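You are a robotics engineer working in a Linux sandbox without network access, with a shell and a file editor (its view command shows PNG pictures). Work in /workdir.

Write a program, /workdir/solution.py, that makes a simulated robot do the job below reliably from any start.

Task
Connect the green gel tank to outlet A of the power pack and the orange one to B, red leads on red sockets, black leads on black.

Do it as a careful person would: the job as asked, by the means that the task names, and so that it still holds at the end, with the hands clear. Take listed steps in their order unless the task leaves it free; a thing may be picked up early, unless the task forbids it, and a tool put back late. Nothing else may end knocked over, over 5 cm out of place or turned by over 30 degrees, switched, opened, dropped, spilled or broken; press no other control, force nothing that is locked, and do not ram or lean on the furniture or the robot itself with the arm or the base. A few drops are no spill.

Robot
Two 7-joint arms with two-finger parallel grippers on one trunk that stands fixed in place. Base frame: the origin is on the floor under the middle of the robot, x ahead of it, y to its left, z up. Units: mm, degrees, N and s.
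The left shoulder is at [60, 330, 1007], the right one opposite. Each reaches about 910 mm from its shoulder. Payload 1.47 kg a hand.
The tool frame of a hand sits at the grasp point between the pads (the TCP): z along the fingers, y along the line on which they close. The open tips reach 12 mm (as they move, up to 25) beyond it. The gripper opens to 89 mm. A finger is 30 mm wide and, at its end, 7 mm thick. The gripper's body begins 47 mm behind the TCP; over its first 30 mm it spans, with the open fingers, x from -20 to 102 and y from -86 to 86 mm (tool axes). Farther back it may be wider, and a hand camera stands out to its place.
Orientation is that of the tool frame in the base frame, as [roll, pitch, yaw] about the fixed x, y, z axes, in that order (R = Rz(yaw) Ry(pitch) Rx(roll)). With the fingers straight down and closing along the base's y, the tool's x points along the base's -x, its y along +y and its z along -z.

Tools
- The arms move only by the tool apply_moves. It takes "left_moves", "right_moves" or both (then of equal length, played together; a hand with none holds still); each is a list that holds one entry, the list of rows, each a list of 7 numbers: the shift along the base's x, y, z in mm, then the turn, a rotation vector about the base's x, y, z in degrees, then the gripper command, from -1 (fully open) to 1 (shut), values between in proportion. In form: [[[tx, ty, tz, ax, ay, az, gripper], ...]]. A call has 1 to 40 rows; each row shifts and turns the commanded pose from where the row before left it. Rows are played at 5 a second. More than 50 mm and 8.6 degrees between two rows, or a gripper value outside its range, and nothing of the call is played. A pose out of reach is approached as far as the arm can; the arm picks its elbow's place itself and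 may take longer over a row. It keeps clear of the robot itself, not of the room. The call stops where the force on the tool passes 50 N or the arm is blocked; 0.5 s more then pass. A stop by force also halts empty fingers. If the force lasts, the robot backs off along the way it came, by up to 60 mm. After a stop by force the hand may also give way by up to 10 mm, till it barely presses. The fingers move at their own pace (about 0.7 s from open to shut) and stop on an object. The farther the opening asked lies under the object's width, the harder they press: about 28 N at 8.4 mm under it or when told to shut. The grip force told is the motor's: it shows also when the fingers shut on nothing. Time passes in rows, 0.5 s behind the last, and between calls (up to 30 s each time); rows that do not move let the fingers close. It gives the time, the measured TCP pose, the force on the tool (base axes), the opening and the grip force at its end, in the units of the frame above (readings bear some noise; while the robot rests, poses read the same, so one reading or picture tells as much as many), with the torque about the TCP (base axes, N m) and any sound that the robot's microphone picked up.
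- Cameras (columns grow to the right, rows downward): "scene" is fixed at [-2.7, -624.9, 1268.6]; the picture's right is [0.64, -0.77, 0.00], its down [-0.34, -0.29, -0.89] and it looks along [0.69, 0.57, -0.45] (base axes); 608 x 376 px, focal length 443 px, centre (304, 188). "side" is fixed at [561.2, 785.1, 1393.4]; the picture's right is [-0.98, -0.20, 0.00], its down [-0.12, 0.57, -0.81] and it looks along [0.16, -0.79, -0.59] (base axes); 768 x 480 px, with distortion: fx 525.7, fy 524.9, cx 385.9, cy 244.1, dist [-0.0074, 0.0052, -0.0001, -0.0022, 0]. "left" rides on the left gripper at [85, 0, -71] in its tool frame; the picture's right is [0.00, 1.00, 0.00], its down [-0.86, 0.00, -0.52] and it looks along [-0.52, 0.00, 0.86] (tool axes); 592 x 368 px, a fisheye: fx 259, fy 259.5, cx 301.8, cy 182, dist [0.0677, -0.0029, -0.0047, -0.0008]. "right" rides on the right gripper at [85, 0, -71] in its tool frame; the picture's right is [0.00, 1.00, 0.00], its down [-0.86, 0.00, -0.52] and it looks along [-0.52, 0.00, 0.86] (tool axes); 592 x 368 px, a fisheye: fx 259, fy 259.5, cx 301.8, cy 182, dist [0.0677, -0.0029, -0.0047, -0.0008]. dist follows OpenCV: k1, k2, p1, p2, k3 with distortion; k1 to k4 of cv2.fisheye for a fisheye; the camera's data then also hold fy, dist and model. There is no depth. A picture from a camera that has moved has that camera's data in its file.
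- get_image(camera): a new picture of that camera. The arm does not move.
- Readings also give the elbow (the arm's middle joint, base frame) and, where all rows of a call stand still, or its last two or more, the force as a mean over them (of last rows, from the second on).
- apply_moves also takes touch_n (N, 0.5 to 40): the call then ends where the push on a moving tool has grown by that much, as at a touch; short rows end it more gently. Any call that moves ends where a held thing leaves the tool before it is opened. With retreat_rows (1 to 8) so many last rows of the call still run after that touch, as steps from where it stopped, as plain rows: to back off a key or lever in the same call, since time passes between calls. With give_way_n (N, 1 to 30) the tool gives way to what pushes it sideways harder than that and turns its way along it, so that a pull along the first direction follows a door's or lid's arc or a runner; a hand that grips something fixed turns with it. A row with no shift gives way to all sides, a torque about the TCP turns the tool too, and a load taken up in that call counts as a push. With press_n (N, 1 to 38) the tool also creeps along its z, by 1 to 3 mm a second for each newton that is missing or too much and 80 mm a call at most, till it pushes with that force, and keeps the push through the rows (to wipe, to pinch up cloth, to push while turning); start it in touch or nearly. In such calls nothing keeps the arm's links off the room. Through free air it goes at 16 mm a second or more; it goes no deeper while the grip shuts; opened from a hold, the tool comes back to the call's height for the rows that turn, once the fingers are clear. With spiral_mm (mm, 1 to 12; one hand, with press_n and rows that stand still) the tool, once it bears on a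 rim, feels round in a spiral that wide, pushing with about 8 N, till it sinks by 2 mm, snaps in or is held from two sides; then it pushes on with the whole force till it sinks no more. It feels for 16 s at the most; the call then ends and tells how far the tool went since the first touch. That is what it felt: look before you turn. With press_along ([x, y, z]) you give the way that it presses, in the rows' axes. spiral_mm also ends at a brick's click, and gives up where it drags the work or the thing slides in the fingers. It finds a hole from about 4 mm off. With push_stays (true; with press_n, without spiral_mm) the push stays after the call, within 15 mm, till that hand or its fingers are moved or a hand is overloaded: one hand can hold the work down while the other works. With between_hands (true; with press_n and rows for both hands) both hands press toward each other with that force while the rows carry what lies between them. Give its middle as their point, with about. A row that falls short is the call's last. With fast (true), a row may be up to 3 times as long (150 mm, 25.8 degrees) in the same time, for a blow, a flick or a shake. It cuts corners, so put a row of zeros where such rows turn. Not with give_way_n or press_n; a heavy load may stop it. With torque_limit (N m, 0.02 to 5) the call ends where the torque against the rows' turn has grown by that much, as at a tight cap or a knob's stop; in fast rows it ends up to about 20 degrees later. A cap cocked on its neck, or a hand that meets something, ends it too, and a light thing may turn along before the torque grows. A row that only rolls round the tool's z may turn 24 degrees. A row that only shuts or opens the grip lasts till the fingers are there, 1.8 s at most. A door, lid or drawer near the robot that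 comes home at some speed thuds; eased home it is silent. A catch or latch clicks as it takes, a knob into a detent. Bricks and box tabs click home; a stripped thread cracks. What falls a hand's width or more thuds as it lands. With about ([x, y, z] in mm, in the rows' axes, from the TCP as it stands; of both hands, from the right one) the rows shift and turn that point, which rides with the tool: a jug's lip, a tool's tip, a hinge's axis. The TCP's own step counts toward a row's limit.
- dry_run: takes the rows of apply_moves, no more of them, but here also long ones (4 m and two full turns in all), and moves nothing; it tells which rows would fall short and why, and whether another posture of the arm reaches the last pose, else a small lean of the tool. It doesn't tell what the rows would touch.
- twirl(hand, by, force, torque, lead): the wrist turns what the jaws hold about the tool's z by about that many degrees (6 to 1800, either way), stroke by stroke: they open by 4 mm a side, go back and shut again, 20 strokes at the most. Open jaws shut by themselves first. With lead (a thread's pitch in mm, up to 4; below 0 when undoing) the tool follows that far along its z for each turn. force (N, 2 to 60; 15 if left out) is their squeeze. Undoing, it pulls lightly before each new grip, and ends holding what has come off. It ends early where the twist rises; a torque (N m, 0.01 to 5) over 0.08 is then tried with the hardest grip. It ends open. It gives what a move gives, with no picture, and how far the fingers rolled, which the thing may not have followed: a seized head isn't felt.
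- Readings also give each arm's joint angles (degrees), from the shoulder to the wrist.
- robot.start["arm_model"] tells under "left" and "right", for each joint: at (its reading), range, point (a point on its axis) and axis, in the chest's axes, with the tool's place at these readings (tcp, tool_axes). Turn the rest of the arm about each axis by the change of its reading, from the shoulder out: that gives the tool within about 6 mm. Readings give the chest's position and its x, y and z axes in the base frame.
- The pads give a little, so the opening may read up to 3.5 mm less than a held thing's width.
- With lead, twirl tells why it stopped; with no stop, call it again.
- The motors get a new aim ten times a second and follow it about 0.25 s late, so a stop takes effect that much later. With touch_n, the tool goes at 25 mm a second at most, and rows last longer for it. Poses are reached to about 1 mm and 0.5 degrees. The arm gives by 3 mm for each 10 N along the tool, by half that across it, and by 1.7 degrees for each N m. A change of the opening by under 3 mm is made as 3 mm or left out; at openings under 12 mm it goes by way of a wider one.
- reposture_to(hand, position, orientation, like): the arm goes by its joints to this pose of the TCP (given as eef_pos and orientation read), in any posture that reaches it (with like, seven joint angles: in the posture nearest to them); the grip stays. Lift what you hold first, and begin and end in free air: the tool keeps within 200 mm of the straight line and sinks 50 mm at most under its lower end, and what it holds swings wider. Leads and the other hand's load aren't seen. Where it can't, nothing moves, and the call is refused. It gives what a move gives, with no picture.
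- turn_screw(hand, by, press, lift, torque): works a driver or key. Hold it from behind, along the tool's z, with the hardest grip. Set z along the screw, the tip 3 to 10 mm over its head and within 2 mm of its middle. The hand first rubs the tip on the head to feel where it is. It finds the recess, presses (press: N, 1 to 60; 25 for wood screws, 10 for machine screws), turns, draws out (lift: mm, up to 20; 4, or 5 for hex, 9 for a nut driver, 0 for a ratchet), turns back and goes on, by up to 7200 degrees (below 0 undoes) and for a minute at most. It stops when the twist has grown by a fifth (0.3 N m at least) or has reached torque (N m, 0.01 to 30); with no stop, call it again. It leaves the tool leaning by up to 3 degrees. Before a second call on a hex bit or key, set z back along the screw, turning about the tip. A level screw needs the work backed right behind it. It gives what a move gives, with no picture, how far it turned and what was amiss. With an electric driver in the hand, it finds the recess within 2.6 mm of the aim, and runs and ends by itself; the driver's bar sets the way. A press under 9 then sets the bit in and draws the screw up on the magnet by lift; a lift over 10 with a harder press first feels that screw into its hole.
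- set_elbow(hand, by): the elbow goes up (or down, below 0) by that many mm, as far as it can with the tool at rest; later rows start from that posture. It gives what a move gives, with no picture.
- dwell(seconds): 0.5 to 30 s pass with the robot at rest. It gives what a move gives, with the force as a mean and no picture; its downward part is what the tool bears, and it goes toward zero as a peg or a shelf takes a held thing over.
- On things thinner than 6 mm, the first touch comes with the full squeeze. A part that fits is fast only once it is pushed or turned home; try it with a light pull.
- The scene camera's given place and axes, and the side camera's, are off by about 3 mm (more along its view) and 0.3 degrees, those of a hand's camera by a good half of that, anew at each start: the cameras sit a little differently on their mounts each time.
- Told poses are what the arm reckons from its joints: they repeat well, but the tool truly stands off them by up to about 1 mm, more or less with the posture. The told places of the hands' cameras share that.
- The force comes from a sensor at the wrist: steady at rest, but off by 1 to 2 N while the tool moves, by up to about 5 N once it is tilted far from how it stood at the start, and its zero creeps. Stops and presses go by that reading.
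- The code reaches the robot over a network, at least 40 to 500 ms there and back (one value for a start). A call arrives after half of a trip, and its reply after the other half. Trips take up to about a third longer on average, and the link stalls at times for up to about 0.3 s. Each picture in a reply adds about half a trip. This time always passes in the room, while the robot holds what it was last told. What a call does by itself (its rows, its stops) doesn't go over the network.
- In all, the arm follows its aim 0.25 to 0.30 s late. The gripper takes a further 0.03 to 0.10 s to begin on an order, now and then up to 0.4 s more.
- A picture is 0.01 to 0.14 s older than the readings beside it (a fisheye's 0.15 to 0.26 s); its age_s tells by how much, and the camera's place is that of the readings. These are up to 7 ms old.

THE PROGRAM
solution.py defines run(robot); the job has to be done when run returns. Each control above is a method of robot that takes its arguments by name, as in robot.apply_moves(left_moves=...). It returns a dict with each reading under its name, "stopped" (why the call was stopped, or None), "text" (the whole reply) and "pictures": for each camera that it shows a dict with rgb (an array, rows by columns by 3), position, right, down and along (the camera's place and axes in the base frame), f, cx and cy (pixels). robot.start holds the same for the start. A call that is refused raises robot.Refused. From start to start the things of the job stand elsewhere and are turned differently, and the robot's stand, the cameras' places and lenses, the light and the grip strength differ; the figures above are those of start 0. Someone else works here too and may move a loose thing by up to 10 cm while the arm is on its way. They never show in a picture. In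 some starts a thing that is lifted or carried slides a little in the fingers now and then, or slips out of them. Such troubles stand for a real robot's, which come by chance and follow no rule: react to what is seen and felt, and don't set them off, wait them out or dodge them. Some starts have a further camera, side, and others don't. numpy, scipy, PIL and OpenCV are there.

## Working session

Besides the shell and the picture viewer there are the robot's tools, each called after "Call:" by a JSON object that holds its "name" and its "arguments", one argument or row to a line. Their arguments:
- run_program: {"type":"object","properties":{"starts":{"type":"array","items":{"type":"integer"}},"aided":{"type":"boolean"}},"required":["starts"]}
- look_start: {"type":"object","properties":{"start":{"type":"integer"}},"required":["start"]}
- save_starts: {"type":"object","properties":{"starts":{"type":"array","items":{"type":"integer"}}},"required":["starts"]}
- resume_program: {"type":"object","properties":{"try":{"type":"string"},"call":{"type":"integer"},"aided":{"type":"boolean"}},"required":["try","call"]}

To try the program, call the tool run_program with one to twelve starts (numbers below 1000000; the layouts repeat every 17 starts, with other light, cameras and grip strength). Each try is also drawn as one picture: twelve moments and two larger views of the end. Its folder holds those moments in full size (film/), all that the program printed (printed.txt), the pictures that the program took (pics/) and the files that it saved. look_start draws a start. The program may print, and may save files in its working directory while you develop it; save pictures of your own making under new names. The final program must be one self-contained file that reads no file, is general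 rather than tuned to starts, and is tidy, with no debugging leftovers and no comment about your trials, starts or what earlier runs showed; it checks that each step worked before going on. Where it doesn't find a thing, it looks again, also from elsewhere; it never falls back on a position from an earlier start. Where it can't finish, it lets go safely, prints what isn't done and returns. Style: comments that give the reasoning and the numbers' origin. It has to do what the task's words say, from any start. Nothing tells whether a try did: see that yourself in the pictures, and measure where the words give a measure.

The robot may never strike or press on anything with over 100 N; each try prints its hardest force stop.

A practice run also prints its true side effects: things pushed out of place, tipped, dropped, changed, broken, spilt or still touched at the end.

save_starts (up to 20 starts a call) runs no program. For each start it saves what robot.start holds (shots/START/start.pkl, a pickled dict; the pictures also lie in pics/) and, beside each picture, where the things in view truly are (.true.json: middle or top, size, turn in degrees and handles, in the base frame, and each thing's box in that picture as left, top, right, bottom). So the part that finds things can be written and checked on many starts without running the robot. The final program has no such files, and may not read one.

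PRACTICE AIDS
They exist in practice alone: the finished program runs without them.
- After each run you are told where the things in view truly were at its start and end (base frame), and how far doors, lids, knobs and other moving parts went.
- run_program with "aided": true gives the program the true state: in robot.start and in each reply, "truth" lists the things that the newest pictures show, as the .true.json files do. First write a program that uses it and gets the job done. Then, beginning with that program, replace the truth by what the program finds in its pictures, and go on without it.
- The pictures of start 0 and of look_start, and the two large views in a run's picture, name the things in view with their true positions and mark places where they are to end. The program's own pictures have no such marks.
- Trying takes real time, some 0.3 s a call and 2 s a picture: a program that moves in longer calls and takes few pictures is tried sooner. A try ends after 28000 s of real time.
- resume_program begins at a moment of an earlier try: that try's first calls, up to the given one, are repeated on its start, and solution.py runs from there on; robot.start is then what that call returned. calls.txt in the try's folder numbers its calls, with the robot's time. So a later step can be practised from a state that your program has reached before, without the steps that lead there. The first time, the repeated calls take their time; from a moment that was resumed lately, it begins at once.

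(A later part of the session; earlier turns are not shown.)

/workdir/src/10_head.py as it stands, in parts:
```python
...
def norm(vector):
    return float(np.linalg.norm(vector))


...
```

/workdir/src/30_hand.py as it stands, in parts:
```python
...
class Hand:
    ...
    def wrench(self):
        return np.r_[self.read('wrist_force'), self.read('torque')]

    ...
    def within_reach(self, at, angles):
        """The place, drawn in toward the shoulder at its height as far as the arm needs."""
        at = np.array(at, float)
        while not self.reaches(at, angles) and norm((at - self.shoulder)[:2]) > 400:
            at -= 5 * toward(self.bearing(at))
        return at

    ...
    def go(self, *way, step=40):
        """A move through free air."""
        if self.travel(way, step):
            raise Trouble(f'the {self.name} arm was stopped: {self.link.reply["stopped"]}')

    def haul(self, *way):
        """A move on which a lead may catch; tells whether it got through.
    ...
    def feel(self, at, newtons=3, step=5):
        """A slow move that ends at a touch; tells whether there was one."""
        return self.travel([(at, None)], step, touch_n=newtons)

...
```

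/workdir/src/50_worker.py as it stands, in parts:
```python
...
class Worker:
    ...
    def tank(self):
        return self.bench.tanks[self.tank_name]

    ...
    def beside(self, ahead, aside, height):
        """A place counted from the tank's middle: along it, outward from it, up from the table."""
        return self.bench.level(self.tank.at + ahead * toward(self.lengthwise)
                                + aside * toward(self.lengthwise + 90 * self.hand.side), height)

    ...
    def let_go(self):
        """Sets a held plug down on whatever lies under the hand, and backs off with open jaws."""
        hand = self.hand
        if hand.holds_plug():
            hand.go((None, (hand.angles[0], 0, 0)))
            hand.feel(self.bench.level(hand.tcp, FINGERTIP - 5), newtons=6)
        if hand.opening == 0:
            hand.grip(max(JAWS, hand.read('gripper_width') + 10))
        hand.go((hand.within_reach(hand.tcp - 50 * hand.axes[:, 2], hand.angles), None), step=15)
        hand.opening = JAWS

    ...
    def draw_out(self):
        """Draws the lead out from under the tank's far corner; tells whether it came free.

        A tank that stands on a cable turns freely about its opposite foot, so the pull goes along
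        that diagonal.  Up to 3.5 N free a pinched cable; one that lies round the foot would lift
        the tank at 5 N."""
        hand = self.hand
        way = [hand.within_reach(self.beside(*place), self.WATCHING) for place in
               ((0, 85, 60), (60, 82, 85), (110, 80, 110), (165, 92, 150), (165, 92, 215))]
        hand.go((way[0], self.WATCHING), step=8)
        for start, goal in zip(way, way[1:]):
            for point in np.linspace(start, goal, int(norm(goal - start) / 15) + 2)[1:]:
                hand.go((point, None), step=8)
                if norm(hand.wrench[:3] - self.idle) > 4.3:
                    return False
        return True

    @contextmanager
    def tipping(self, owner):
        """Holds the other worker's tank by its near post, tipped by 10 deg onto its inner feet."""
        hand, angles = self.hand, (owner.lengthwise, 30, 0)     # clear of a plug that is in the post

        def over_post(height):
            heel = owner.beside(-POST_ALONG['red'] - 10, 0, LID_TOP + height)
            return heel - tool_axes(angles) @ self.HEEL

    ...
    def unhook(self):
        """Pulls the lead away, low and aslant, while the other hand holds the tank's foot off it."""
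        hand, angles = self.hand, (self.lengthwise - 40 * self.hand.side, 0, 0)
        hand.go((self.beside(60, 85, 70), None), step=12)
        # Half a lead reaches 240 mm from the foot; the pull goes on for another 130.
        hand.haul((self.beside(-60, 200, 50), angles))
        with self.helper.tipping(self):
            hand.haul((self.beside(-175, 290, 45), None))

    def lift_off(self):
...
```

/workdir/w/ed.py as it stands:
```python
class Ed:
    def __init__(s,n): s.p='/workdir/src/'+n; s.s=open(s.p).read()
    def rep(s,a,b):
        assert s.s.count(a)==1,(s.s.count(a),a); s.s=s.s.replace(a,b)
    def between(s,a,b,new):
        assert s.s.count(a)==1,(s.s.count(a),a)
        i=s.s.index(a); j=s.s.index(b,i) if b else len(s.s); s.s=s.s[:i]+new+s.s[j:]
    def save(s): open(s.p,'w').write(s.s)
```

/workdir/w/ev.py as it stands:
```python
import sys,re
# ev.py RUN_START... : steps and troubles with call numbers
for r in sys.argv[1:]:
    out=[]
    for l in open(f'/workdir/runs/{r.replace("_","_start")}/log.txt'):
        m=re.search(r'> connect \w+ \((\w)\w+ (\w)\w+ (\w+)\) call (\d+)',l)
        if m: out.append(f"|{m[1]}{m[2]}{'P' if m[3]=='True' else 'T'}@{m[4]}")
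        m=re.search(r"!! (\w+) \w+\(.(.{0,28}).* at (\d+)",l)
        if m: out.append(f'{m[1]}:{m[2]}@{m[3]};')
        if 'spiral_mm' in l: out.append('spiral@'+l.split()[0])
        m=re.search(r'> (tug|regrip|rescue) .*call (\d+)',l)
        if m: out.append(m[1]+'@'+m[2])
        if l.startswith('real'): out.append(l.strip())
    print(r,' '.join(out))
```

View /workdir/w/m.png

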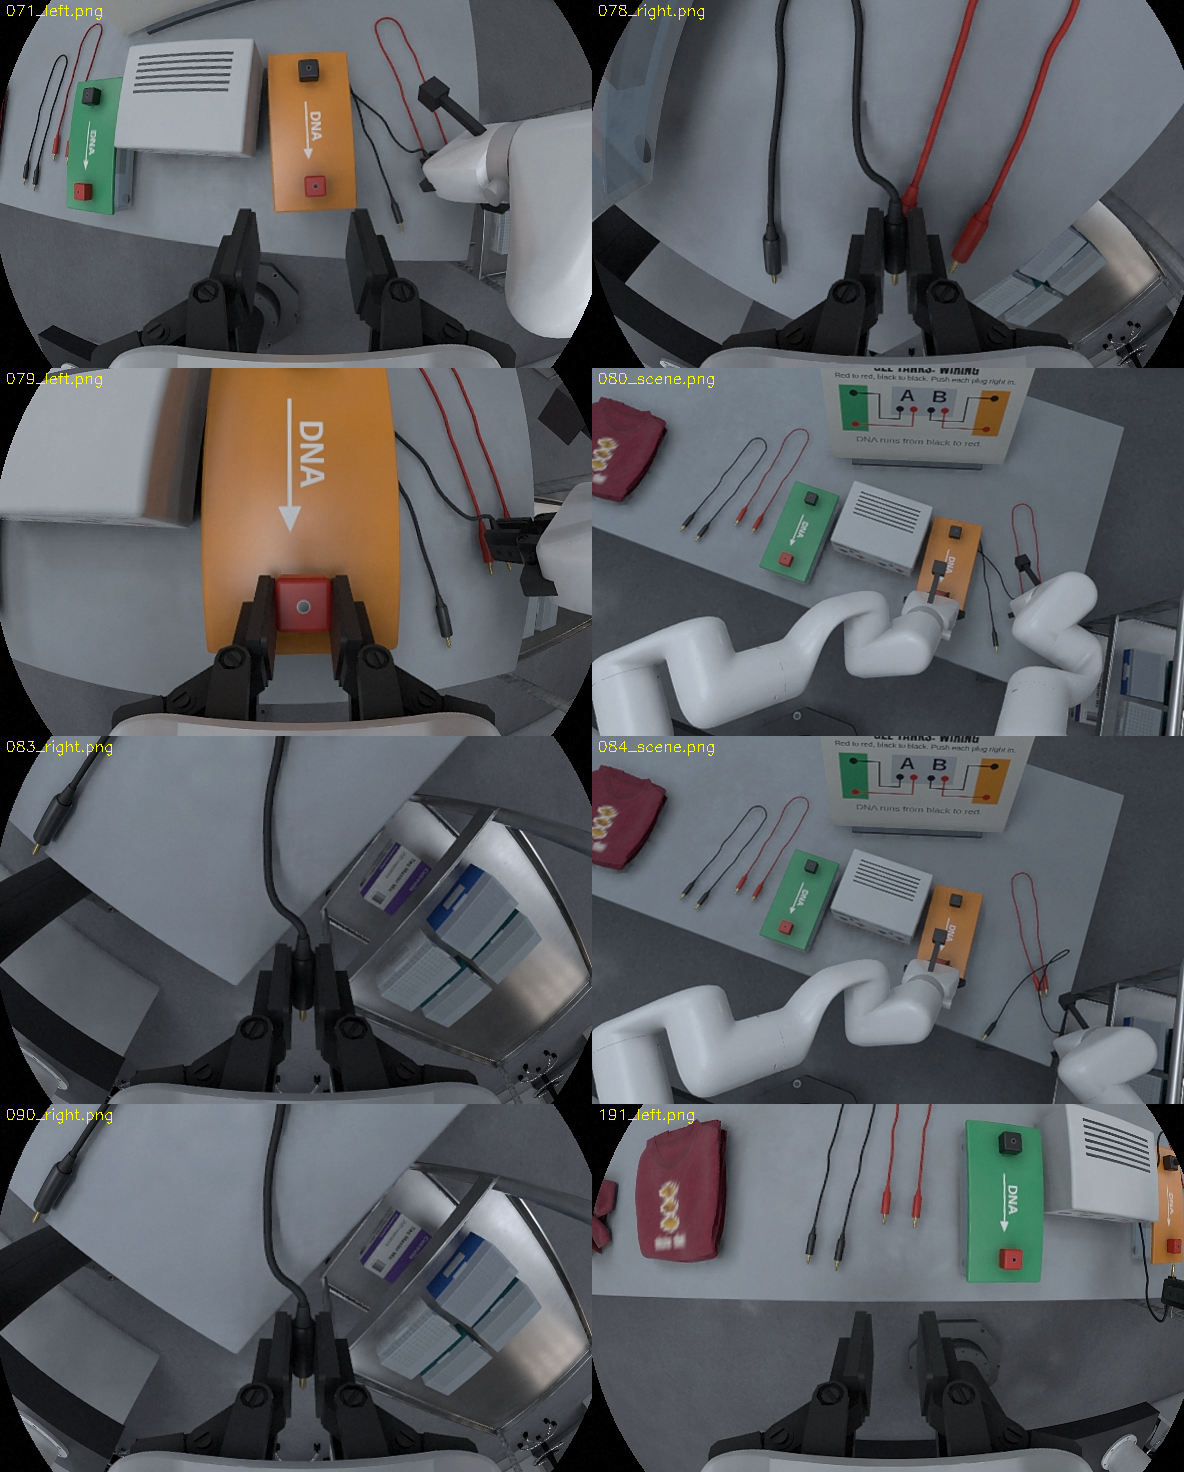

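```bash
cd /workdir && cat > /tmp/e2.py <<'E'
import sys; sys.path.insert(0,'/workdir/w')
from ed import Ed
e=Ed('50_worker.py')
e.between("        way = [hand.within_reach(self.beside(*place), self.WATCHING) for place in","    @contextmanager",'''        way = [hand.within_reach(self.beside(*place), self.WATCHING) for place in
               ((0, 85, 60), (60, 82, 85), (110, 80, 110), (165, 92, 150), (165, 92, 215))]
        if not hand.haul((way[0], self.WATCHING)):
            del way[0]
        for goal in way:
            for point in np.linspace(hand.tcp, goal, int(norm(goal - hand.tcp) / 15) + 2)[1:]:
                hand.go((point, self.WATCHING), step=8)
                if norm(hand.wrench[:3] - self.idle) > 4.3:
                    hand.go((self.beside(60, 85, 70), None), step=12)
                    return False
        return True

''')
e.rep('''        hand.go((self.beside(60, 85, 70), None), step=12)
        # Half a lead reaches 240 mm from the foot; the pull goes on for another 130.
        hand.haul((self.beside(-60, 200, 50), angles))
        with self.helper.tipping(self):
            hand.haul((self.beside(-175, 290, 45), None))
''','''        # Half a lead comes taut 200 mm from the foot; 90 more draw its bend out from under the tank.
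        hand.haul((self.beside(-45, 180, 50), angles))
        with self.helper.tipping(self):
            hand.haul((self.beside(-110, 245, 50), None))
''')
e.rep('''            hand.go((None, (hand.angles[0], 0, 0)))
            hand.feel(self.bench.level''','''            upright = (hand.angles[0], 0, 0)
            with suppress(Trouble):
                hand.go((hand.within_reach(hand.tcp, upright), upright))
                hand.feel(self.bench.level''')
e.save()
E
python3 /tmp/e2.py; grep -n "def let_go" -A14 src/50_worker.py;  grep -n "def draw_out" -A22 src/50_worker.py
```

```text
314:    def let_go(self):
315-        """Sets a held plug down on whatever lies under the hand, and backs off with open jaws."""
316-        hand = self.hand
317-        if hand.holds_plug():
318-            upright = (hand.angles[0], 0, 0)
319-            with suppress(Trouble):
320-                hand.go((hand.within_reach(hand.tcp, upright), upright))
321-                hand.feel(self.bench.level(hand.tcp, FINGERTIP - 5), newtons=6)
322-        if hand.opening == 0:
323-            hand.grip(max(JAWS, hand.read('gripper_width') + 10))
324-        hand.go((hand.within_reach(hand.tcp - 50 * hand.axes[:, 2], hand.angles), None), step=15)
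325-        hand.opening = JAWS
326-
327-    # -------------------------------------------------------------------------------- carrying
328-
338:    def draw_out(self):
339-        """Draws the lead out from under the tank's far corner; tells whether it came free.
340-
341-        A tank that stands on a cable turns freely about its opposite foot, so the pull goes along
342-        that diagonal.  Up to 3.5 N free a pinched cable; one that lies round the foot would lift
343-        the tank at 5 N."""
344-        hand = self.hand
345-        way = [hand.within_reach(self.beside(*place), self.WATCHING) for place in
346-               ((0, 85, 60), (60, 82, 85), (110, 80, 110), (165, 92, 150), (165, 92, 215))]
347-        if not hand.haul((way[0], self.WATCHING)):
348-            del way[0]
349-        for goal in way:
350-            for point in np.linspace(hand.tcp, goal, int(norm(goal - hand.tcp) / 15) + 2)[1:]:
351-                hand.go((point, self.WATCHING), step=8)
352-                if norm(hand.wrench[:3] - self.idle) > 4.3:
353-                    hand.go((self.beside(60, 85, 70), None), step=12)
354-                    return False
355-        return True
356-
357-    @contextmanager
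358-    def tipping(self, owner):
359-        """Holds the other worker's tank by its near post, tipped by 10 deg onto its inner feet."""
360-        hand, angles = self.hand, (owner.lengthwise, 30, 0)     # clear of a plug that is in the post
```

```bash
cd /workdir && cat > /tmp/e3.py <<'E'
import sys; sys.path.insert(0,'/workdir/w')
from ed import Ed
e=Ed('50_worker.py')
e.rep('''        if not hand.haul((way[0], self.WATCHING)):
            del way[0]
        for goal in way:
''','''        hand.haul((way[0], self.WATCHING))
        for goal in way[1:]:
''')
e.save()
E
python3 /tmp/e3.py; ./mk.sh; rm -rf w/src_022; cp -r src w/src_022; python3 -c "
print([(s,s%17) for s in [68000+k for k in (15,0,1,2,4,12,7,8,13,14,16)]+[85015]])"
```

```text
1544 solution.py
[(68015, 15), (68000, 0), (68001, 1), (68002, 2), (68004, 4), (68012, 12), (68007, 7), (68008, 8), (68013, 13), (68014, 14), (68016, 16), (85015, 15)]
```

Call:
{"name": "run_program", "arguments": {
  "starts": [68015,68000,68001,68002,68004,68012,68007,68008,68013,68014,68016,85015],
  "aided": true
}}

```text
start 68015: the program ran to its end; ended at 1092 s after 466 calls; force stops 0; side effects: none; picture: runs/022_start68015/film.png
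truly, at the start (base frame, mm): red lead middle [795.0, 270.0, 742.0]; red banana plug middle [641.0, 264.0, 746.0], turned -96.0 degrees; red banana plug middle [645.0, 309.0, 746.0], turned -96.0 degrees; black lead middle [732.0, 366.0, 742.0]; black banana plug middle [578.0, 377.0, 746.0], turned -103.0 degrees; black banana plug middle [587.0, 421.0, 746.0], turned -103.0 degrees; black lead middle [705.0, -267.0, 742.0]; black banana plug middle [556.0, -309.0, 746.0], turned -66.0 degrees; black banana plug middle [574.0, -350.0, 746.0], turned -66.0 degrees; red lead middle [801.0, -358.0, 742.0]; red banana plug middle [651.0, -397.0, 746.0], turned -67.0 degrees; red banana plug middle [669.0, -439.0, 746.0], turned -67.0 degrees; electrophoresis tank middle [650.0, 147.0, 780.0], turned -179.0 degrees
truly, at the end (base frame, mm): red lead middle [581.0, 122.0, 812.0]; red banana plug middle [575.0, 146.0, 834.0], turned -145.0 degrees; red banana plug middle [632.0, -1.0, 780.0], turned 91.0 degrees; black lead middle [618.0, 146.0, 813.0]; black banana plug middle [630.0, 41.0, 780.0], turned 91.0 degrees; black banana plug middle [725.0, 149.0, 834.0], turned -148.0 degrees; black lead middle [668.0, -126.0, 789.0]; black banana plug middle [762.0, -194.0, 835.0], turned -31.0 degrees; black banana plug middle [632.0, -53.0, 780.0], turned 90.0 degrees; red lead middle [600.0, -205.0, 802.0]; red banana plug middle [632.0, -95.0, 780.0], turned 91.0 degrees; red banana plug middle [613.0, -207.0, 834.0], turned -34.0 degrees; electrophoresis tank middle [650.0, 147.0, 780.0], turned -179.0 degrees; electrophoresis tank middle [688.0, -200.0, 780.0], turned -175.0 degrees; gel power pack middle [720.0, -26.0, 787.0], turned -89.0 degrees
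truly, parts that move: tip box lid turns from 0 (shut) to 110 (open) degrees: -0 at the start, -0 to -0 on the way, -0 at the end
All eight plugs are in.

start 68000: the program ran to its end; ended at 984 s after 445 calls; force stops 0; side effects: none; picture: runs/022_start68000/film.png
truly, at the start (base frame, mm): red lead middle [707.0, 269.0, 743.0]; red banana plug middle [556.0, 248.0, 746.0], turned -91.0 degrees; red banana plug middle [557.0, 293.0, 746.0], turned -91.0 degrees; black lead middle [784.0, 311.0, 742.0]; black banana plug middle [630.0, 289.0, 746.0], turned -91.0 degrees; black banana plug middle [631.0, 335.0, 746.0], turned -91.0 degrees; black lead middle [717.0, -321.0, 742.0]; black banana plug middle [563.0, -309.0, 746.0], turned -86.0 degrees; black banana plug middle [566.0, -353.0, 746.0], turned -86.0 degrees; red lead middle [731.0, -494.0, 731.0]; red banana plug middle [594.0, -429.0, 746.0], turned -111.0 degrees; red banana plug middle [579.0, -471.0, 746.0], turned -110.0 degrees; electrophoresis tank middle [670.0, 157.0, 780.0], turned 178.0 degrees; electrophoresis tank middle [662.0, -201.0, 780.0], turned 179.0 degrees; gel power pack middle [719.0, -16.0, 787.0], turned -87.0 degrees
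truly, at the end (base frame, mm): red lead middle [614.0, 122.0, 815.0]; red banana plug middle [595.0, 159.0, 834.0], turned -126.0 degrees; red banana plug middle [629.0, 4.0, 780.0], turned 94.0 degrees; black lead middle [628.0, 162.0, 807.0]; black banana plug middle [745.0, 155.0, 835.0], turned -150.0 degrees; black banana plug middle [627.0, 46.0, 780.0], turned -87.0 degrees; black lead middle [645.0, -184.0, 813.0]; black banana plug middle [737.0, -202.0, 836.0], turned -41.0 degrees; black banana plug middle [633.0, -47.0, 780.0], turned -87.0 degrees; red lead middle [575.0, -209.0, 791.0]; red banana plug middle [635.0, -89.0, 780.0], turned 93.0 degrees; red banana plug middle [587.0, -199.0, 834.0], turned 31.0 degrees; electrophoresis tank middle [662.0, -201.0, 780.0], turned 179.0 degrees; electrophoresis tank middle [670.0, 157.0, 780.0], turned 178.0 degrees; gel power pack middle [719.0, -16.0, 787.0], turned -87.0 degrees
truly, parts that move: tip box lid turns from 0 (shut) to 110 (open) degrees: -0 at the start, -0 to -0 on the way, -0 at the end; tip box lid turns from 0 (shut) to 110 (open) degrees: -0 at the start, -0 to -0 on the way, -0 at the end; tip box lid turns from 0 (shut) to 110 (open) degrees: -0 at the start, -0 to -0 on the way, -0 at the end
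All eight plugs are in.

start 68001: the program ran to its end; ended at 1052 s after 465 calls; force stops 0; side effects: none; picture: runs/022_start68001/film.png
truly, at the start (base frame, mm): red lead middle [764.0, 190.0, 742.0]; red banana plug middle [613.0, 156.0, 746.0], turned -86.0 degrees; red banana plug middle [610.0, 201.0, 746.0], turned -86.0 degrees; black lead middle [811.0, 375.0, 742.0]; black banana plug middle [667.0, 317.0, 746.0], turned -76.0 degrees; black banana plug middle [657.0, 361.0, 746.0], turned -76.0 degrees; black lead middle [754.0, -416.0, 743.0]; black banana plug middle [600.0, -409.0, 746.0], turned -88.0 degrees; black banana plug middle [605.0, -451.0, 746.0], turned -78.0 degrees; red lead middle [814.0, -428.0, 745.0]; red banana plug middle [683.0, -505.0, 746.0], turned -55.0 degrees; red banana plug middle [706.0, -541.0, 746.0], turned -48.0 degrees; foam box middle [595.0, -912.0, 892.0], turned -176.0 degrees; chilled aluminium block middle [595.0, -912.0, 880.0], turned -176.0 degrees
truly, at the end (base frame, mm): red lead middle [588.0, 37.0, 809.0]; red banana plug middle [604.0, 67.0, 834.0], turned -125.0 degrees; red banana plug middle [638.0, -103.0, 780.0], turned 89.0 degrees; black lead middle [645.0, 53.0, 810.0]; black banana plug middle [638.0, -61.0, 780.0], turned 89.0 degrees; black banana plug middle [753.0, 52.0, 834.0], turned -149.0 degrees; black lead middle [671.0, -276.0, 810.0]; black banana plug middle [751.0, -317.0, 834.0], turned -60.0 degrees; black banana plug middle [637.0, -155.0, 780.0], turned 89.0 degrees; red lead middle [627.0, -295.0, 819.0]; red banana plug middle [601.0, -320.0, 834.0], turned 32.0 degrees; red banana plug middle [635.0, -197.0, 780.0], turned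 89.0 degrees; electrophoresis tank middle [676.0, -319.0, 780.0], turned -179.0 degrees; electrophoresis tank middle [678.0, 60.0, 780.0], turned 174.0 degrees; gel power pack middle [725.0, -131.0, 787.0], turned -91.0 degrees
truly, parts that move: tip box lid turns from 0 (shut) to 110 (open) degrees: -0 at the start, -0 to -0 on the way, -0 at the end
All eight plugs are in.

start 68002: the program ran to its end; ended at 1122 s after 457 calls; force stops 0; side effects: none; picture: runs/022_start68002/film.png
truly, at the start (base frame, mm): red lead middle [787.0, 304.0, 743.0]; red banana plug middle [637.0, 260.0, 746.0], turned -83.0 degrees; red banana plug middle [636.0, 300.0, 746.0], turned -87.0 degrees; black lead middle [728.0, 312.0, 744.0]; black banana plug middle [575.0, 343.0, 746.0], turned -112.0 degrees; black banana plug middle [593.0, 387.0, 746.0], turned -110.0 degrees; black lead middle [777.0, -348.0, 742.0]; black banana plug middle [640.0, -276.0, 746.0], turned -109.0 degrees; black banana plug middle [625.0, -318.0, 746.0], turned -109.0 degrees; red lead middle [710.0, -502.0, 727.0]; red banana plug middle [588.0, -416.0, 746.0], turned -121.0 degrees; red banana plug middle [565.0, -455.0, 746.0], turned -121.0 degrees; electrophoresis tank middle [666.0, -187.0, 780.0], turned -179.0 degrees; gel power pack middle [727.0, -13.0, 787.0], turned -88.0 degrees; electrophoresis tank middle [671.0, 157.0, 780.0], turned -179.0 degrees
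truly, at the end (base frame, mm): red lead middle [566.0, 133.0, 810.0]; red banana plug middle [596.0, 155.0, 834.0], turned -153.0 degrees; red banana plug middle [638.0, 9.0, 780.0], turned 93.0 degrees; black lead middle [623.0, 182.0, 819.0]; black banana plug middle [746.0, 159.0, 835.0], turned -29.0 degrees; black banana plug middle [698.0, 266.0, 757.0], turned 157.0 degrees; black lead middle [654.0, -166.0, 813.0]; black banana plug middle [741.0, -185.0, 834.0], turned -55.0 degrees; black banana plug middle [639.0, -43.0, 780.0], turned -87.0 degrees; red lead middle [582.0, -201.0, 788.0]; red banana plug middle [642.0, -85.0, 780.0], turned 92.0 degrees; red banana plug middle [591.0, -189.0, 834.0], turned 31.0 degrees; electrophoresis tank middle [666.0, -187.0, 780.0], turned -179.0 degrees; electrophoresis tank middle [670.0, 157.0, 780.0], turned -179.0 degrees; gel power pack middle [727.0, -13.0, 787.0], turned -88.0 degrees
truly, parts that move: tip box lid turns from 0 (shut) to 110 (open) degrees: -0 at the start, -0 to -0 on the way, -0 at the end; tip box lid turns from 0 (shut) to 110 (open) degrees: -0 at the start, -0 to -0 on the way, -0 at the end; tip box lid turns from 0 (shut) to 110 (open) degrees: -0 at the start, -0 to -0 on the way, -0 at the end
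black socket of the green tank: the plug sits badly in the fingers
black socket of outlet A: the plug is not where it was seen
black socket of outlet A: the plug is not where it was seen
black socket of outlet A: the plug is not where it was seen
black socket of outlet A: no free black plug was found
black socket of outlet A: the plug is not where it was seen
black socket of outlet A: the plug is not where it was seen
black socket of outlet A: the plug is not where it was seen
black socket of outlet A: no free black plug was found
Not done: black socket of outlet A.

start 68004: the program ran to its end; ended at 967 s after 436 calls; force stops 0; side effects: none; picture: runs/022_start68004/film.png
truly, at the start (base frame, mm): red lead middle [704.0, 297.0, 742.0]; red banana plug middle [551.0, 274.0, 746.0], turned -90.0 degrees; red banana plug middle [551.0, 319.0, 746.0], turned -90.0 degrees; black lead middle [791.0, 406.0, 742.0]; black banana plug middle [645.0, 355.0, 746.0], turned -79.0 degrees; black banana plug middle [636.0, 399.0, 746.0], turned -79.0 degrees; black lead middle [814.0, -290.0, 742.0]; black banana plug middle [663.0, -325.0, 746.0], turned -69.0 degrees; black banana plug middle [680.0, -366.0, 746.0], turned -69.0 degrees; red lead middle [726.0, -394.0, 742.0]; red banana plug middle [570.0, -388.0, 746.0], turned -60.0 degrees; red banana plug middle [593.0, -426.0, 746.0], turned -60.0 degrees; electrophoresis tank middle [657.0, 167.0, 780.0], turned 178.0 degrees
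truly, at the end (base frame, mm): red lead middle [541.0, 114.0, 782.0]; red banana plug middle [642.0, 6.0, 780.0], turned 91.0 degrees; red banana plug middle [582.0, 169.0, 835.0], turned -144.0 degrees; black lead middle [630.0, 160.0, 812.0]; black banana plug middle [642.0, 48.0, 780.0], turned 91.0 degrees; black banana plug middle [732.0, 164.0, 834.0], turned -145.0 degrees; black lead middle [663.0, -155.0, 807.0]; black banana plug middle [737.0, -192.0, 834.0], turned -35.0 degrees; black banana plug middle [643.0, -46.0, 780.0], turned 91.0 degrees; red lead middle [579.0, -207.0, 790.0]; red banana plug middle [645.0, -88.0, 780.0], turned 91.0 degrees; red banana plug middle [588.0, -204.0, 834.0], turned -34.0 degrees; electrophoresis tank middle [657.0, 167.0, 780.0], turned 178.0 degrees; electrophoresis tank middle [662.0, -198.0, 780.0], turned -175.0 degrees; gel power pack middle [731.0, -18.0, 787.0], turned -89.0 degrees
truly, parts that move: tip box lid turns from 0 (shut) to 110 (open) degrees: -0 at the start, -0 to -0 on the way, -0 at the end
All eight plugs are in.

start 68012: the program ran to its end; ended at 1052 s after 485 calls; force stops 0; side effects: none; picture: runs/022_start68012/film.png
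truly, at the start (base frame, mm): red lead middle [814.0, 358.0, 742.0]; red banana plug middle [687.0, 270.0, 746.0], turned -64.0 degrees; red banana plug middle [667.0, 310.0, 746.0], turned -64.0 degrees; black lead middle [705.0, 264.0, 742.0]; black banana plug middle [551.0, 249.0, 746.0], turned -93.0 degrees; black banana plug middle [554.0, 294.0, 746.0], turned -93.0 degrees; black lead middle [759.0, -318.0, 742.0]; black banana plug middle [605.0, -308.0, 746.0], turned -86.0 degrees; black banana plug middle [608.0, -353.0, 746.0], turned -86.0 degrees; red lead middle [799.0, -446.0, 742.0]; red banana plug middle [646.0, -417.0, 746.0], turned -92.0 degrees; red banana plug middle [645.0, -462.0, 746.0], turned -92.0 degrees; electrophoresis tank middle [687.0, -201.0, 780.0], turned 174.0 degrees; gel power pack middle [724.0, -19.0, 787.0], turned -84.0 degrees
truly, at the end (base frame, mm): red lead middle [638.0, 85.0, 825.0]; red banana plug middle [590.0, 165.0, 836.0], turned 109.0 degrees; red banana plug middle [634.0, -2.0, 780.0], turned 96.0 degrees; black lead middle [710.0, 131.0, 810.0]; black banana plug middle [740.0, 165.0, 834.0], turned -127.0 degrees; black banana plug middle [630.0, 40.0, 780.0], turned 96.0 degrees; black lead middle [647.0, -196.0, 811.0]; black banana plug middle [761.0, -209.0, 834.0], turned -35.0 degrees; black banana plug middle [638.0, -54.0, 780.0], turned -84.0 degrees; red lead middle [539.0, -188.0, 797.0]; red banana plug middle [644.0, -95.0, 780.0], turned -85.0 degrees; red banana plug middle [612.0, -194.0, 835.0], turned -33.0 degrees; electrophoresis tank middle [665.0, 165.0, 780.0], turned 180.0 degrees; electrophoresis tank middle [687.0, -201.0, 780.0], turned 174.0 degrees; gel power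 pack middle [724.0, -19.0, 787.0], turned -84.0 degrees
truly, parts that move: tip box lid turns from 0 (shut) to 110 (open) degrees: -0 at the start, -0 to -0 on the way, -0 at the end
All eight plugs are in.

start 68007: the program ran to its end; ended at 1020 s after 446 calls; force stops 0; side effects: none; picture: runs/022_start68007/film.png
truly, at the start (base frame, mm): red lead middle [716.0, 362.0, 742.0]; red banana plug middle [561.0, 368.0, 746.0], turned -100.0 degrees; red banana plug middle [569.0, 412.0, 746.0], turned -100.0 degrees; black lead middle [752.0, 507.0, 742.0]; black banana plug middle [600.0, 475.0, 746.0], turned -86.0 degrees; black banana plug middle [597.0, 520.0, 746.0], turned -86.0 degrees; black lead middle [714.0, -197.0, 742.0]; black banana plug middle [560.0, -198.0, 746.0], turned -81.0 degrees; black banana plug middle [566.0, -242.0, 746.0], turned -81.0 degrees; red lead middle [794.0, -348.0, 742.0]; red banana plug middle [641.0, -324.0, 746.0], turned -90.0 degrees; red banana plug middle [641.0, -369.0, 746.0], turned -90.0 degrees
truly, at the end (base frame, mm): red lead middle [579.0, 231.0, 819.0]; red banana plug middle [571.0, 257.0, 835.0], turned -142.0 degrees; red banana plug middle [641.0, 99.0, 780.0], turned 89.0 degrees; black lead middle [623.0, 249.0, 822.0]; black banana plug middle [642.0, 141.0, 780.0], turned 89.0 degrees; black banana plug middle [721.0, 255.0, 834.0], turned -145.0 degrees; black lead middle [645.0, -86.0, 814.0]; black banana plug middle [737.0, -104.0, 835.0], turned -58.0 degrees; black banana plug middle [639.0, 47.0, 780.0], turned -91.0 degrees; red lead middle [536.0, -82.0, 779.0]; red banana plug middle [638.0, 5.0, 780.0], turned 89.0 degrees; red banana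 plug middle [587.0, -112.0, 834.0], turned -35.0 degrees; electrophoresis tank middle [646.0, 256.0, 780.0], turned 179.0 degrees; electrophoresis tank middle [662.0, -108.0, 780.0], turned -177.0 degrees; gel power pack middle [728.0, 71.0, 787.0], turned -91.0 degrees
truly, parts that move: tip box lid turns from 0 (shut) to 110 (open) degrees: -0 at the start, -0 to -0 on the way, -0 at the end
All eight plugs are in.

start 68008: the program ran to its end; ended at 1133 s after 521 calls; force stops 0; side effects: none; picture: runs/022_start68008/film.png
truly, at the start (base frame, mm): red lead middle [719.0, 261.0, 742.0]; red banana plug middle [565.0, 272.0, 746.0], turned -102.0 degrees; red banana plug middle [575.0, 316.0, 746.0], turned -102.0 degrees; black lead middle [754.0, 325.0, 742.0]; black banana plug middle [606.0, 367.0, 746.0], turned -114.0 degrees; black banana plug middle [624.0, 408.0, 746.0], turned -114.0 degrees; black lead middle [766.0, -288.0, 743.0]; black banana plug middle [613.0, -307.0, 746.0], turned -74.0 degrees; black banana plug middle [625.0, -351.0, 746.0], turned -74.0 degrees; red lead middle [719.0, -368.0, 742.0]; red banana plug middle [569.0, -405.0, 746.0], turned -68.0 degrees; red banana plug middle [586.0, -447.0, 746.0], turned -68.0 degrees; electrophoresis tank middle [643.0, 170.0, 781.0], turned -175.0 degrees; electrophoresis tank middle [659.0, -206.0, 781.0], turned 175.0 degrees
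truly, at the end (base frame, mm): red lead middle [575.0, 98.0, 798.0]; red banana plug middle [569.0, 163.0, 835.0], turned -143.0 degrees; red banana plug middle [636.0, 6.0, 780.0], turned 90.0 degrees; black lead middle [619.0, 164.0, 813.0]; black banana plug middle [636.0, 48.0, 780.0], turned 90.0 degrees; black banana plug middle [719.0, 175.0, 835.0], turned -150.0 degrees; black lead middle [643.0, -131.0, 782.0]; black banana plug middle [734.0, -212.0, 835.0], turned -49.0 degrees; black banana plug middle [637.0, -46.0, 780.0], turned 90.0 degrees; red lead middle [519.0, -169.0, 797.0]; red banana plug middle [637.0, -88.0, 780.0], turned -90.0 degrees; red banana plug middle [584.0, -199.0, 834.0], turned -32.0 degrees; electrophoresis tank middle [644.0, 169.0, 780.0], turned -176.0 degrees; electrophoresis tank middle [659.0, -206.0, 780.0], turned 175.0 degrees; gel power pack middle [725.0, -20.0, 787.0], turned -90.0 degrees
All eight plugs are in.

start 68013: the program ran to its end; ended at 1141 s after 539 calls; force stops 0; side effects: none; picture: runs/022_start68013/film.png
truly, at the start (base frame, mm): red lead middle [711.0, 244.0, 742.0]; red banana plug middle [557.0, 256.0, 746.0], turned -103.0 degrees; red banana plug middle [567.0, 300.0, 746.0], turned -103.0 degrees; black lead middle [789.0, 344.0, 742.0]; black banana plug middle [645.0, 402.0, 746.0], turned -120.0 degrees; black banana plug middle [668.0, 441.0, 746.0], turned -120.0 degrees; black lead middle [815.0, -332.0, 742.0]; black banana plug middle [662.0, -314.0, 746.0], turned -88.0 degrees; black banana plug middle [663.0, -359.0, 746.0], turned -88.0 degrees; red lead middle [719.0, -398.0, 742.0]; red banana plug middle [569.0, -358.0, 746.0],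 turned -96.0 degrees; red banana plug middle [564.0, -403.0, 746.0], turned -96.0 degrees; electrophoresis tank middle [681.0, -202.0, 780.0], turned -174.0 degrees; electrophoresis tank middle [640.0, 163.0, 781.0], turned -178.0 degrees; gel power pack middle [728.0, -21.0, 787.0], turned -91.0 degrees
truly, at the end (base frame, mm): red lead middle [563.0, 86.0, 791.0]; red banana plug middle [567.0, 160.0, 834.0], turned -128.0 degrees; red banana plug middle [641.0, 7.0, 780.0], turned 89.0 degrees; black lead middle [619.0, 158.0, 815.0]; black banana plug middle [641.0, 49.0, 780.0], turned 89.0 degrees; black banana plug middle [717.0, 161.0, 835.0], turned -144.0 degrees; black lead middle [670.0, -133.0, 803.0]; black banana plug middle [755.0, -193.0, 834.0], turned -50.0 degrees; black banana plug middle [639.0, -45.0, 780.0], turned -91.0 degrees; red lead middle [595.0, -215.0, 785.0]; red banana plug middle [606.0, -209.0, 834.0], turned -59.0 degrees; red banana plug middle [639.0, -87.0, 780.0], turned 87.0 degrees; electrophoresis tank middle [642.0, 161.0, 780.0], turned -180.0 degrees; electrophoresis tank middle [680.0, -201.0, 780.0], turned -174.0 degrees; gel power pack middle [728.0, -20.0, 787.0], turned -91.0 degrees
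truly, parts that move: tip box lid turns from 0 (shut) to 110 (open) degrees: -0 at the start, -0 to -0 on the way, -0 at the end
black socket of outlet B: a pose is out of reach
black socket of outlet B: the plug has slipped out
All eight plugs are in.

start 68014: the program ran to its end; ended at 924 s after 448 calls; force stops 0; side effects: none; picture: runs/022_start68014/film.png
truly, at the start (base frame, mm): red lead middle [769.0, 236.0, 742.0]; red banana plug middle [616.0, 261.0, 746.0], turned -108.0 degrees; red banana plug middle [630.0, 304.0, 746.0], turned -108.0 degrees; black lead middle [757.0, 469.0, 742.0]; black banana plug middle [629.0, 382.0, 746.0], turned -64.0 degrees; black banana plug middle [609.0, 422.0, 746.0], turned -64.0 degrees; black lead middle [803.0, -320.0, 745.0]; black banana plug middle [643.0, -310.0, 746.0], turned -96.0 degrees; black banana plug middle [660.0, -346.0, 746.0], turned -86.0 degrees; red lead middle [767.0, -363.0, 743.0]; red banana plug middle [622.0, -409.0, 746.0], turned -75.0 degrees; red banana plug middle [636.0, -449.0, 746.0], turned -65.0 degrees; electrophoresis tank middle [659.0, 161.0, 781.0], turned -178.0 degrees; gel power pack middle [725.0, -13.0, 787.0], turned -91.0 degrees
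truly, at the end (base frame, mm): red lead middle [614.0, 92.0, 800.0]; red banana plug middle [585.0, 159.0, 835.0], turned -129.0 degrees; red banana plug middle [637.0, 14.0, 780.0], turned 89.0 degrees; black lead middle [632.0, 167.0, 811.0]; black banana plug middle [638.0, 56.0, 780.0], turned 89.0 degrees; black banana plug middle [735.0, 161.0, 835.0], turned -149.0 degrees; black lead middle [708.0, -145.0, 796.0]; black banana plug middle [760.0, -185.0, 834.0], turned -16.0 degrees; black banana plug middle [637.0, -38.0, 780.0], turned 89.0 degrees; red lead middle [662.0, -149.0, 812.0]; red banana plug middle [636.0, -80.0, 780.0], turned 90.0 degrees; red banana plug middle [611.0, -200.0, 834.0], turned -12.0 degrees; electrophoresis tank middle [660.0, 160.0, 780.0], turned -179.0 degrees; electrophoresis tank middle [686.0, -192.0, 780.0], turned -174.0 degrees; gel power pack middle [725.0, -13.0, 787.0], turned -91.0 degrees
truly, parts that move: tip box lid turns from 0 (shut) to 110 (open) degrees: -0 at the start, -0 to -0 on the way, -0 at the end
All eight plugs are in.

start 68016: the program ran to its end; ended at 1004 s after 468 calls; force stops 0; side effects: none; picture: runs/022_start68016/film.png
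truly, at the start (base frame, mm): red lead middle [749.0, 405.0, 742.0]; red banana plug middle [625.0, 312.0, 746.0], turned -63.0 degrees; red banana plug middle [604.0, 353.0, 746.0], turned -63.0 degrees; black lead middle [804.0, 400.0, 744.0]; black banana plug middle [651.0, 463.0, 746.0], turned -120.0 degrees; black banana plug middle [699.0, 498.0, 746.0], turned -114.0 degrees; black lead middle [779.0, -225.0, 742.0]; black banana plug middle [627.0, -253.0, 746.0], turned -71.0 degrees; black banana plug middle [642.0, -296.0, 746.0], turned -71.0 degrees; red lead middle [743.0, -401.0, 742.0]; red banana plug middle [593.0, -365.0, 746.0], turned -95.0 degrees; red banana plug middle [589.0, -410.0, 746.0], turned -95.0 degrees; electrophoresis tank middle [679.0, 203.0, 780.0], turned 180.0 degrees; gel power pack middle [711.0, 21.0, 787.0], turned -97.0 degrees; electrophoresis tank middle [664.0, -156.0, 781.0], turned -179.0 degrees
truly, at the end (base frame, mm): red lead middle [585.0, 185.0, 809.0]; red banana plug middle [604.0, 204.0, 834.0], turned -146.0 degrees; red banana plug middle [626.0, 57.0, 780.0], turned 84.0 degrees; black lead middle [650.0, 212.0, 812.0]; black banana plug middle [631.0, 99.0, 780.0], turned 84.0 degrees; black banana plug middle [754.0, 203.0, 834.0], turned -121.0 degrees; black lead middle [664.0, -47.0, 815.0]; black banana plug middle [740.0, -152.0, 834.0], turned -56.0 degrees; black banana plug middle [621.0, 5.0, 780.0], turned 83.0 degrees; red lead middle [536.0, -131.0, 777.0]; red banana plug middle [616.0, -36.0, 780.0], turned 83.0 degrees; red banana plug middle [590.0, -158.0, 834.0], turned -35.0 degrees; electrophoresis tank middle [665.0, -155.0, 780.0], turned -178.0 degrees; electrophoresis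 tank middle [679.0, 203.0, 780.0], turned 180.0 degrees; gel power pack middle [711.0, 21.0, 787.0], turned -97.0 degrees
truly, parts that move: tip box lid turns from 0 (shut) to 110 (open) degrees: -0 at the start, -0 to -0 on the way, -0 at the end
All eight plugs are in.

start 85015: the program ran to its end; ended at 1066 s after 502 calls; force stops 0; side effects: none; picture: runs/022_start85015/film.png
truly, at the start (base frame, mm): red lead middle [795.0, 270.0, 742.0]; red banana plug middle [641.0, 264.0, 746.0], turned -96.0 degrees; red banana plug middle [645.0, 309.0, 746.0], turned -96.0 degrees; black lead middle [732.0, 366.0, 742.0]; black banana plug middle [578.0, 377.0, 746.0], turned -103.0 degrees; black banana plug middle [587.0, 421.0, 746.0], turned -103.0 degrees; black lead middle [705.0, -267.0, 742.0]; black banana plug middle [556.0, -309.0, 746.0], turned -66.0 degrees; black banana plug middle [574.0, -350.0, 746.0], turned -66.0 degrees; red lead middle [801.0, -358.0, 742.0]; red banana plug middle [651.0, -397.0, 746.0], turned -67.0 degrees; red banana plug middle [669.0, -439.0, 746.0], turned -67.0 degrees; electrophoresis tank middle [686.0, -206.0, 781.0], turned -176.0 degrees; electrophoresis tank middle [650.0, 147.0, 780.0], turned -179.0 degrees
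truly, at the end (base frame, mm): red lead middle [582.0, 124.0, 817.0]; red banana plug middle [575.0, 146.0, 834.0], turned -162.0 degrees; red banana plug middle [631.0, -1.0, 780.0], turned 91.0 degrees; black lead middle [617.0, 140.0, 818.0]; black banana plug middle [631.0, 41.0, 780.0], turned 91.0 degrees; black banana plug middle [725.0, 149.0, 834.0], turned -150.0 degrees; black lead middle [676.0, -128.0, 789.0]; black banana plug middle [763.0, -195.0, 834.0], turned -26.0 degrees; black banana plug middle [632.0, -53.0, 780.0], turned 90.0 degrees; red lead middle [602.0, -198.0, 805.0]; red banana plug middle [632.0, -95.0, 780.0], turned 92.0 degrees; red banana plug middle [614.0, -209.0, 835.0], turned -36.0 degrees; electrophoresis tank middle [650.0, 147.0, 780.0], turned -179.0 degrees; electrophoresis tank middle [689.0, -202.0, 780.0], turned -174.0 degrees; gel power pack middle [720.0, -26.0, 787.0], turned -89.0 degrees
truly, parts that move: tip box lid turns from 0 (shut) to 110 (open) degrees: -0 at the start, -0 to -0 on the way, -0 at the end
All eight plugs are in.
```

```bash
cd /workdir; for s in 68015 68000 68001 68002 68004 68012 68007 68008 68013 68014 68016 85015; do python3 w/ev.py 022_$s | cut -c1-900; done
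```

```text
022_68015 |grT@21 |grP@67 |gbT@125 |gbP@170 |obT@226 |obP@317 |orT@371 |orP@412 real 1825.66
022_68000 |grT@23 |grP@78 |gbT@137 |gbP@185 |obT@245 |obP@288 |orT@341 |orP@388 real 1672.24
022_68001 |grT@25 |grP@75 |gbT@145 |gbP@189 |obT@248 |obP@298 |orT@355 |orP@408 real 1808.16
022_68002 |grT@22 |grP@66 |gbT@122 pick_up:the plug sits badly in the f@141; |gbP@200 close_look:the plug is not where it was@207; close_look:the plug is not where it was@212; close_look:the plug is not where it was@221; spot_plug:no free black plug was found@230; |gbP@232 close_look:the plug is not where it was@237; close_look:the plug is not where it was@244; close_look:the plug is not where it was@253; spot_plug:no free black plug was found@262; |obT@265 |obP@310 |orT@363 |orP@407 real 1961.49
022_68004 |grT@21 spiral@m54 |grP@65 |gbT@136 |gbP@186 |obT@240 |obP@285 |orT@342 |orP@384 real 1574.31
022_68012 |gbT@22 |gbP@76 |grT@126 spiral@m176 |grP@188 |obT@262 |obP@310 |orT@383 |orP@429 real 1890.07
022_68007 |grT@21 |grP@82 |gbT@153 |gbP@197 |obT@251 |obP@297 |orT@351 |orP@394 real 1688.82
022_68008 |grT@21 |grP@83 |gbT@160 |gbP@202 |obT@274 |obP@337 |orT@409 |orP@451 real 1822.95
022_68013 |grT@22 spiral@m77 |grP@88 |gbT@164 spiral@m201 |gbP@212 |obT@268 |obP@315 straddle:a pose is out of reach')@321; |orT@440 |orP@485 real 1894.92
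022_68014 |grT@21 |grP@85 |gbT@154 |gbP@199 |obT@250 |obP@299 |orT@352 |orP@395 real 1689.34
022_68016 |grT@21 |grP@64 |gbT@133 |gbP@179 |obT@230 |obP@298 |orT@371 |orP@415 real 1732.89
022_85015 |grT@22 spiral@m53 |grP@67 |gbT@132 |gbP@176 |obT@234 |obP@329 |orT@397 |orP@445 real 1900.74
```

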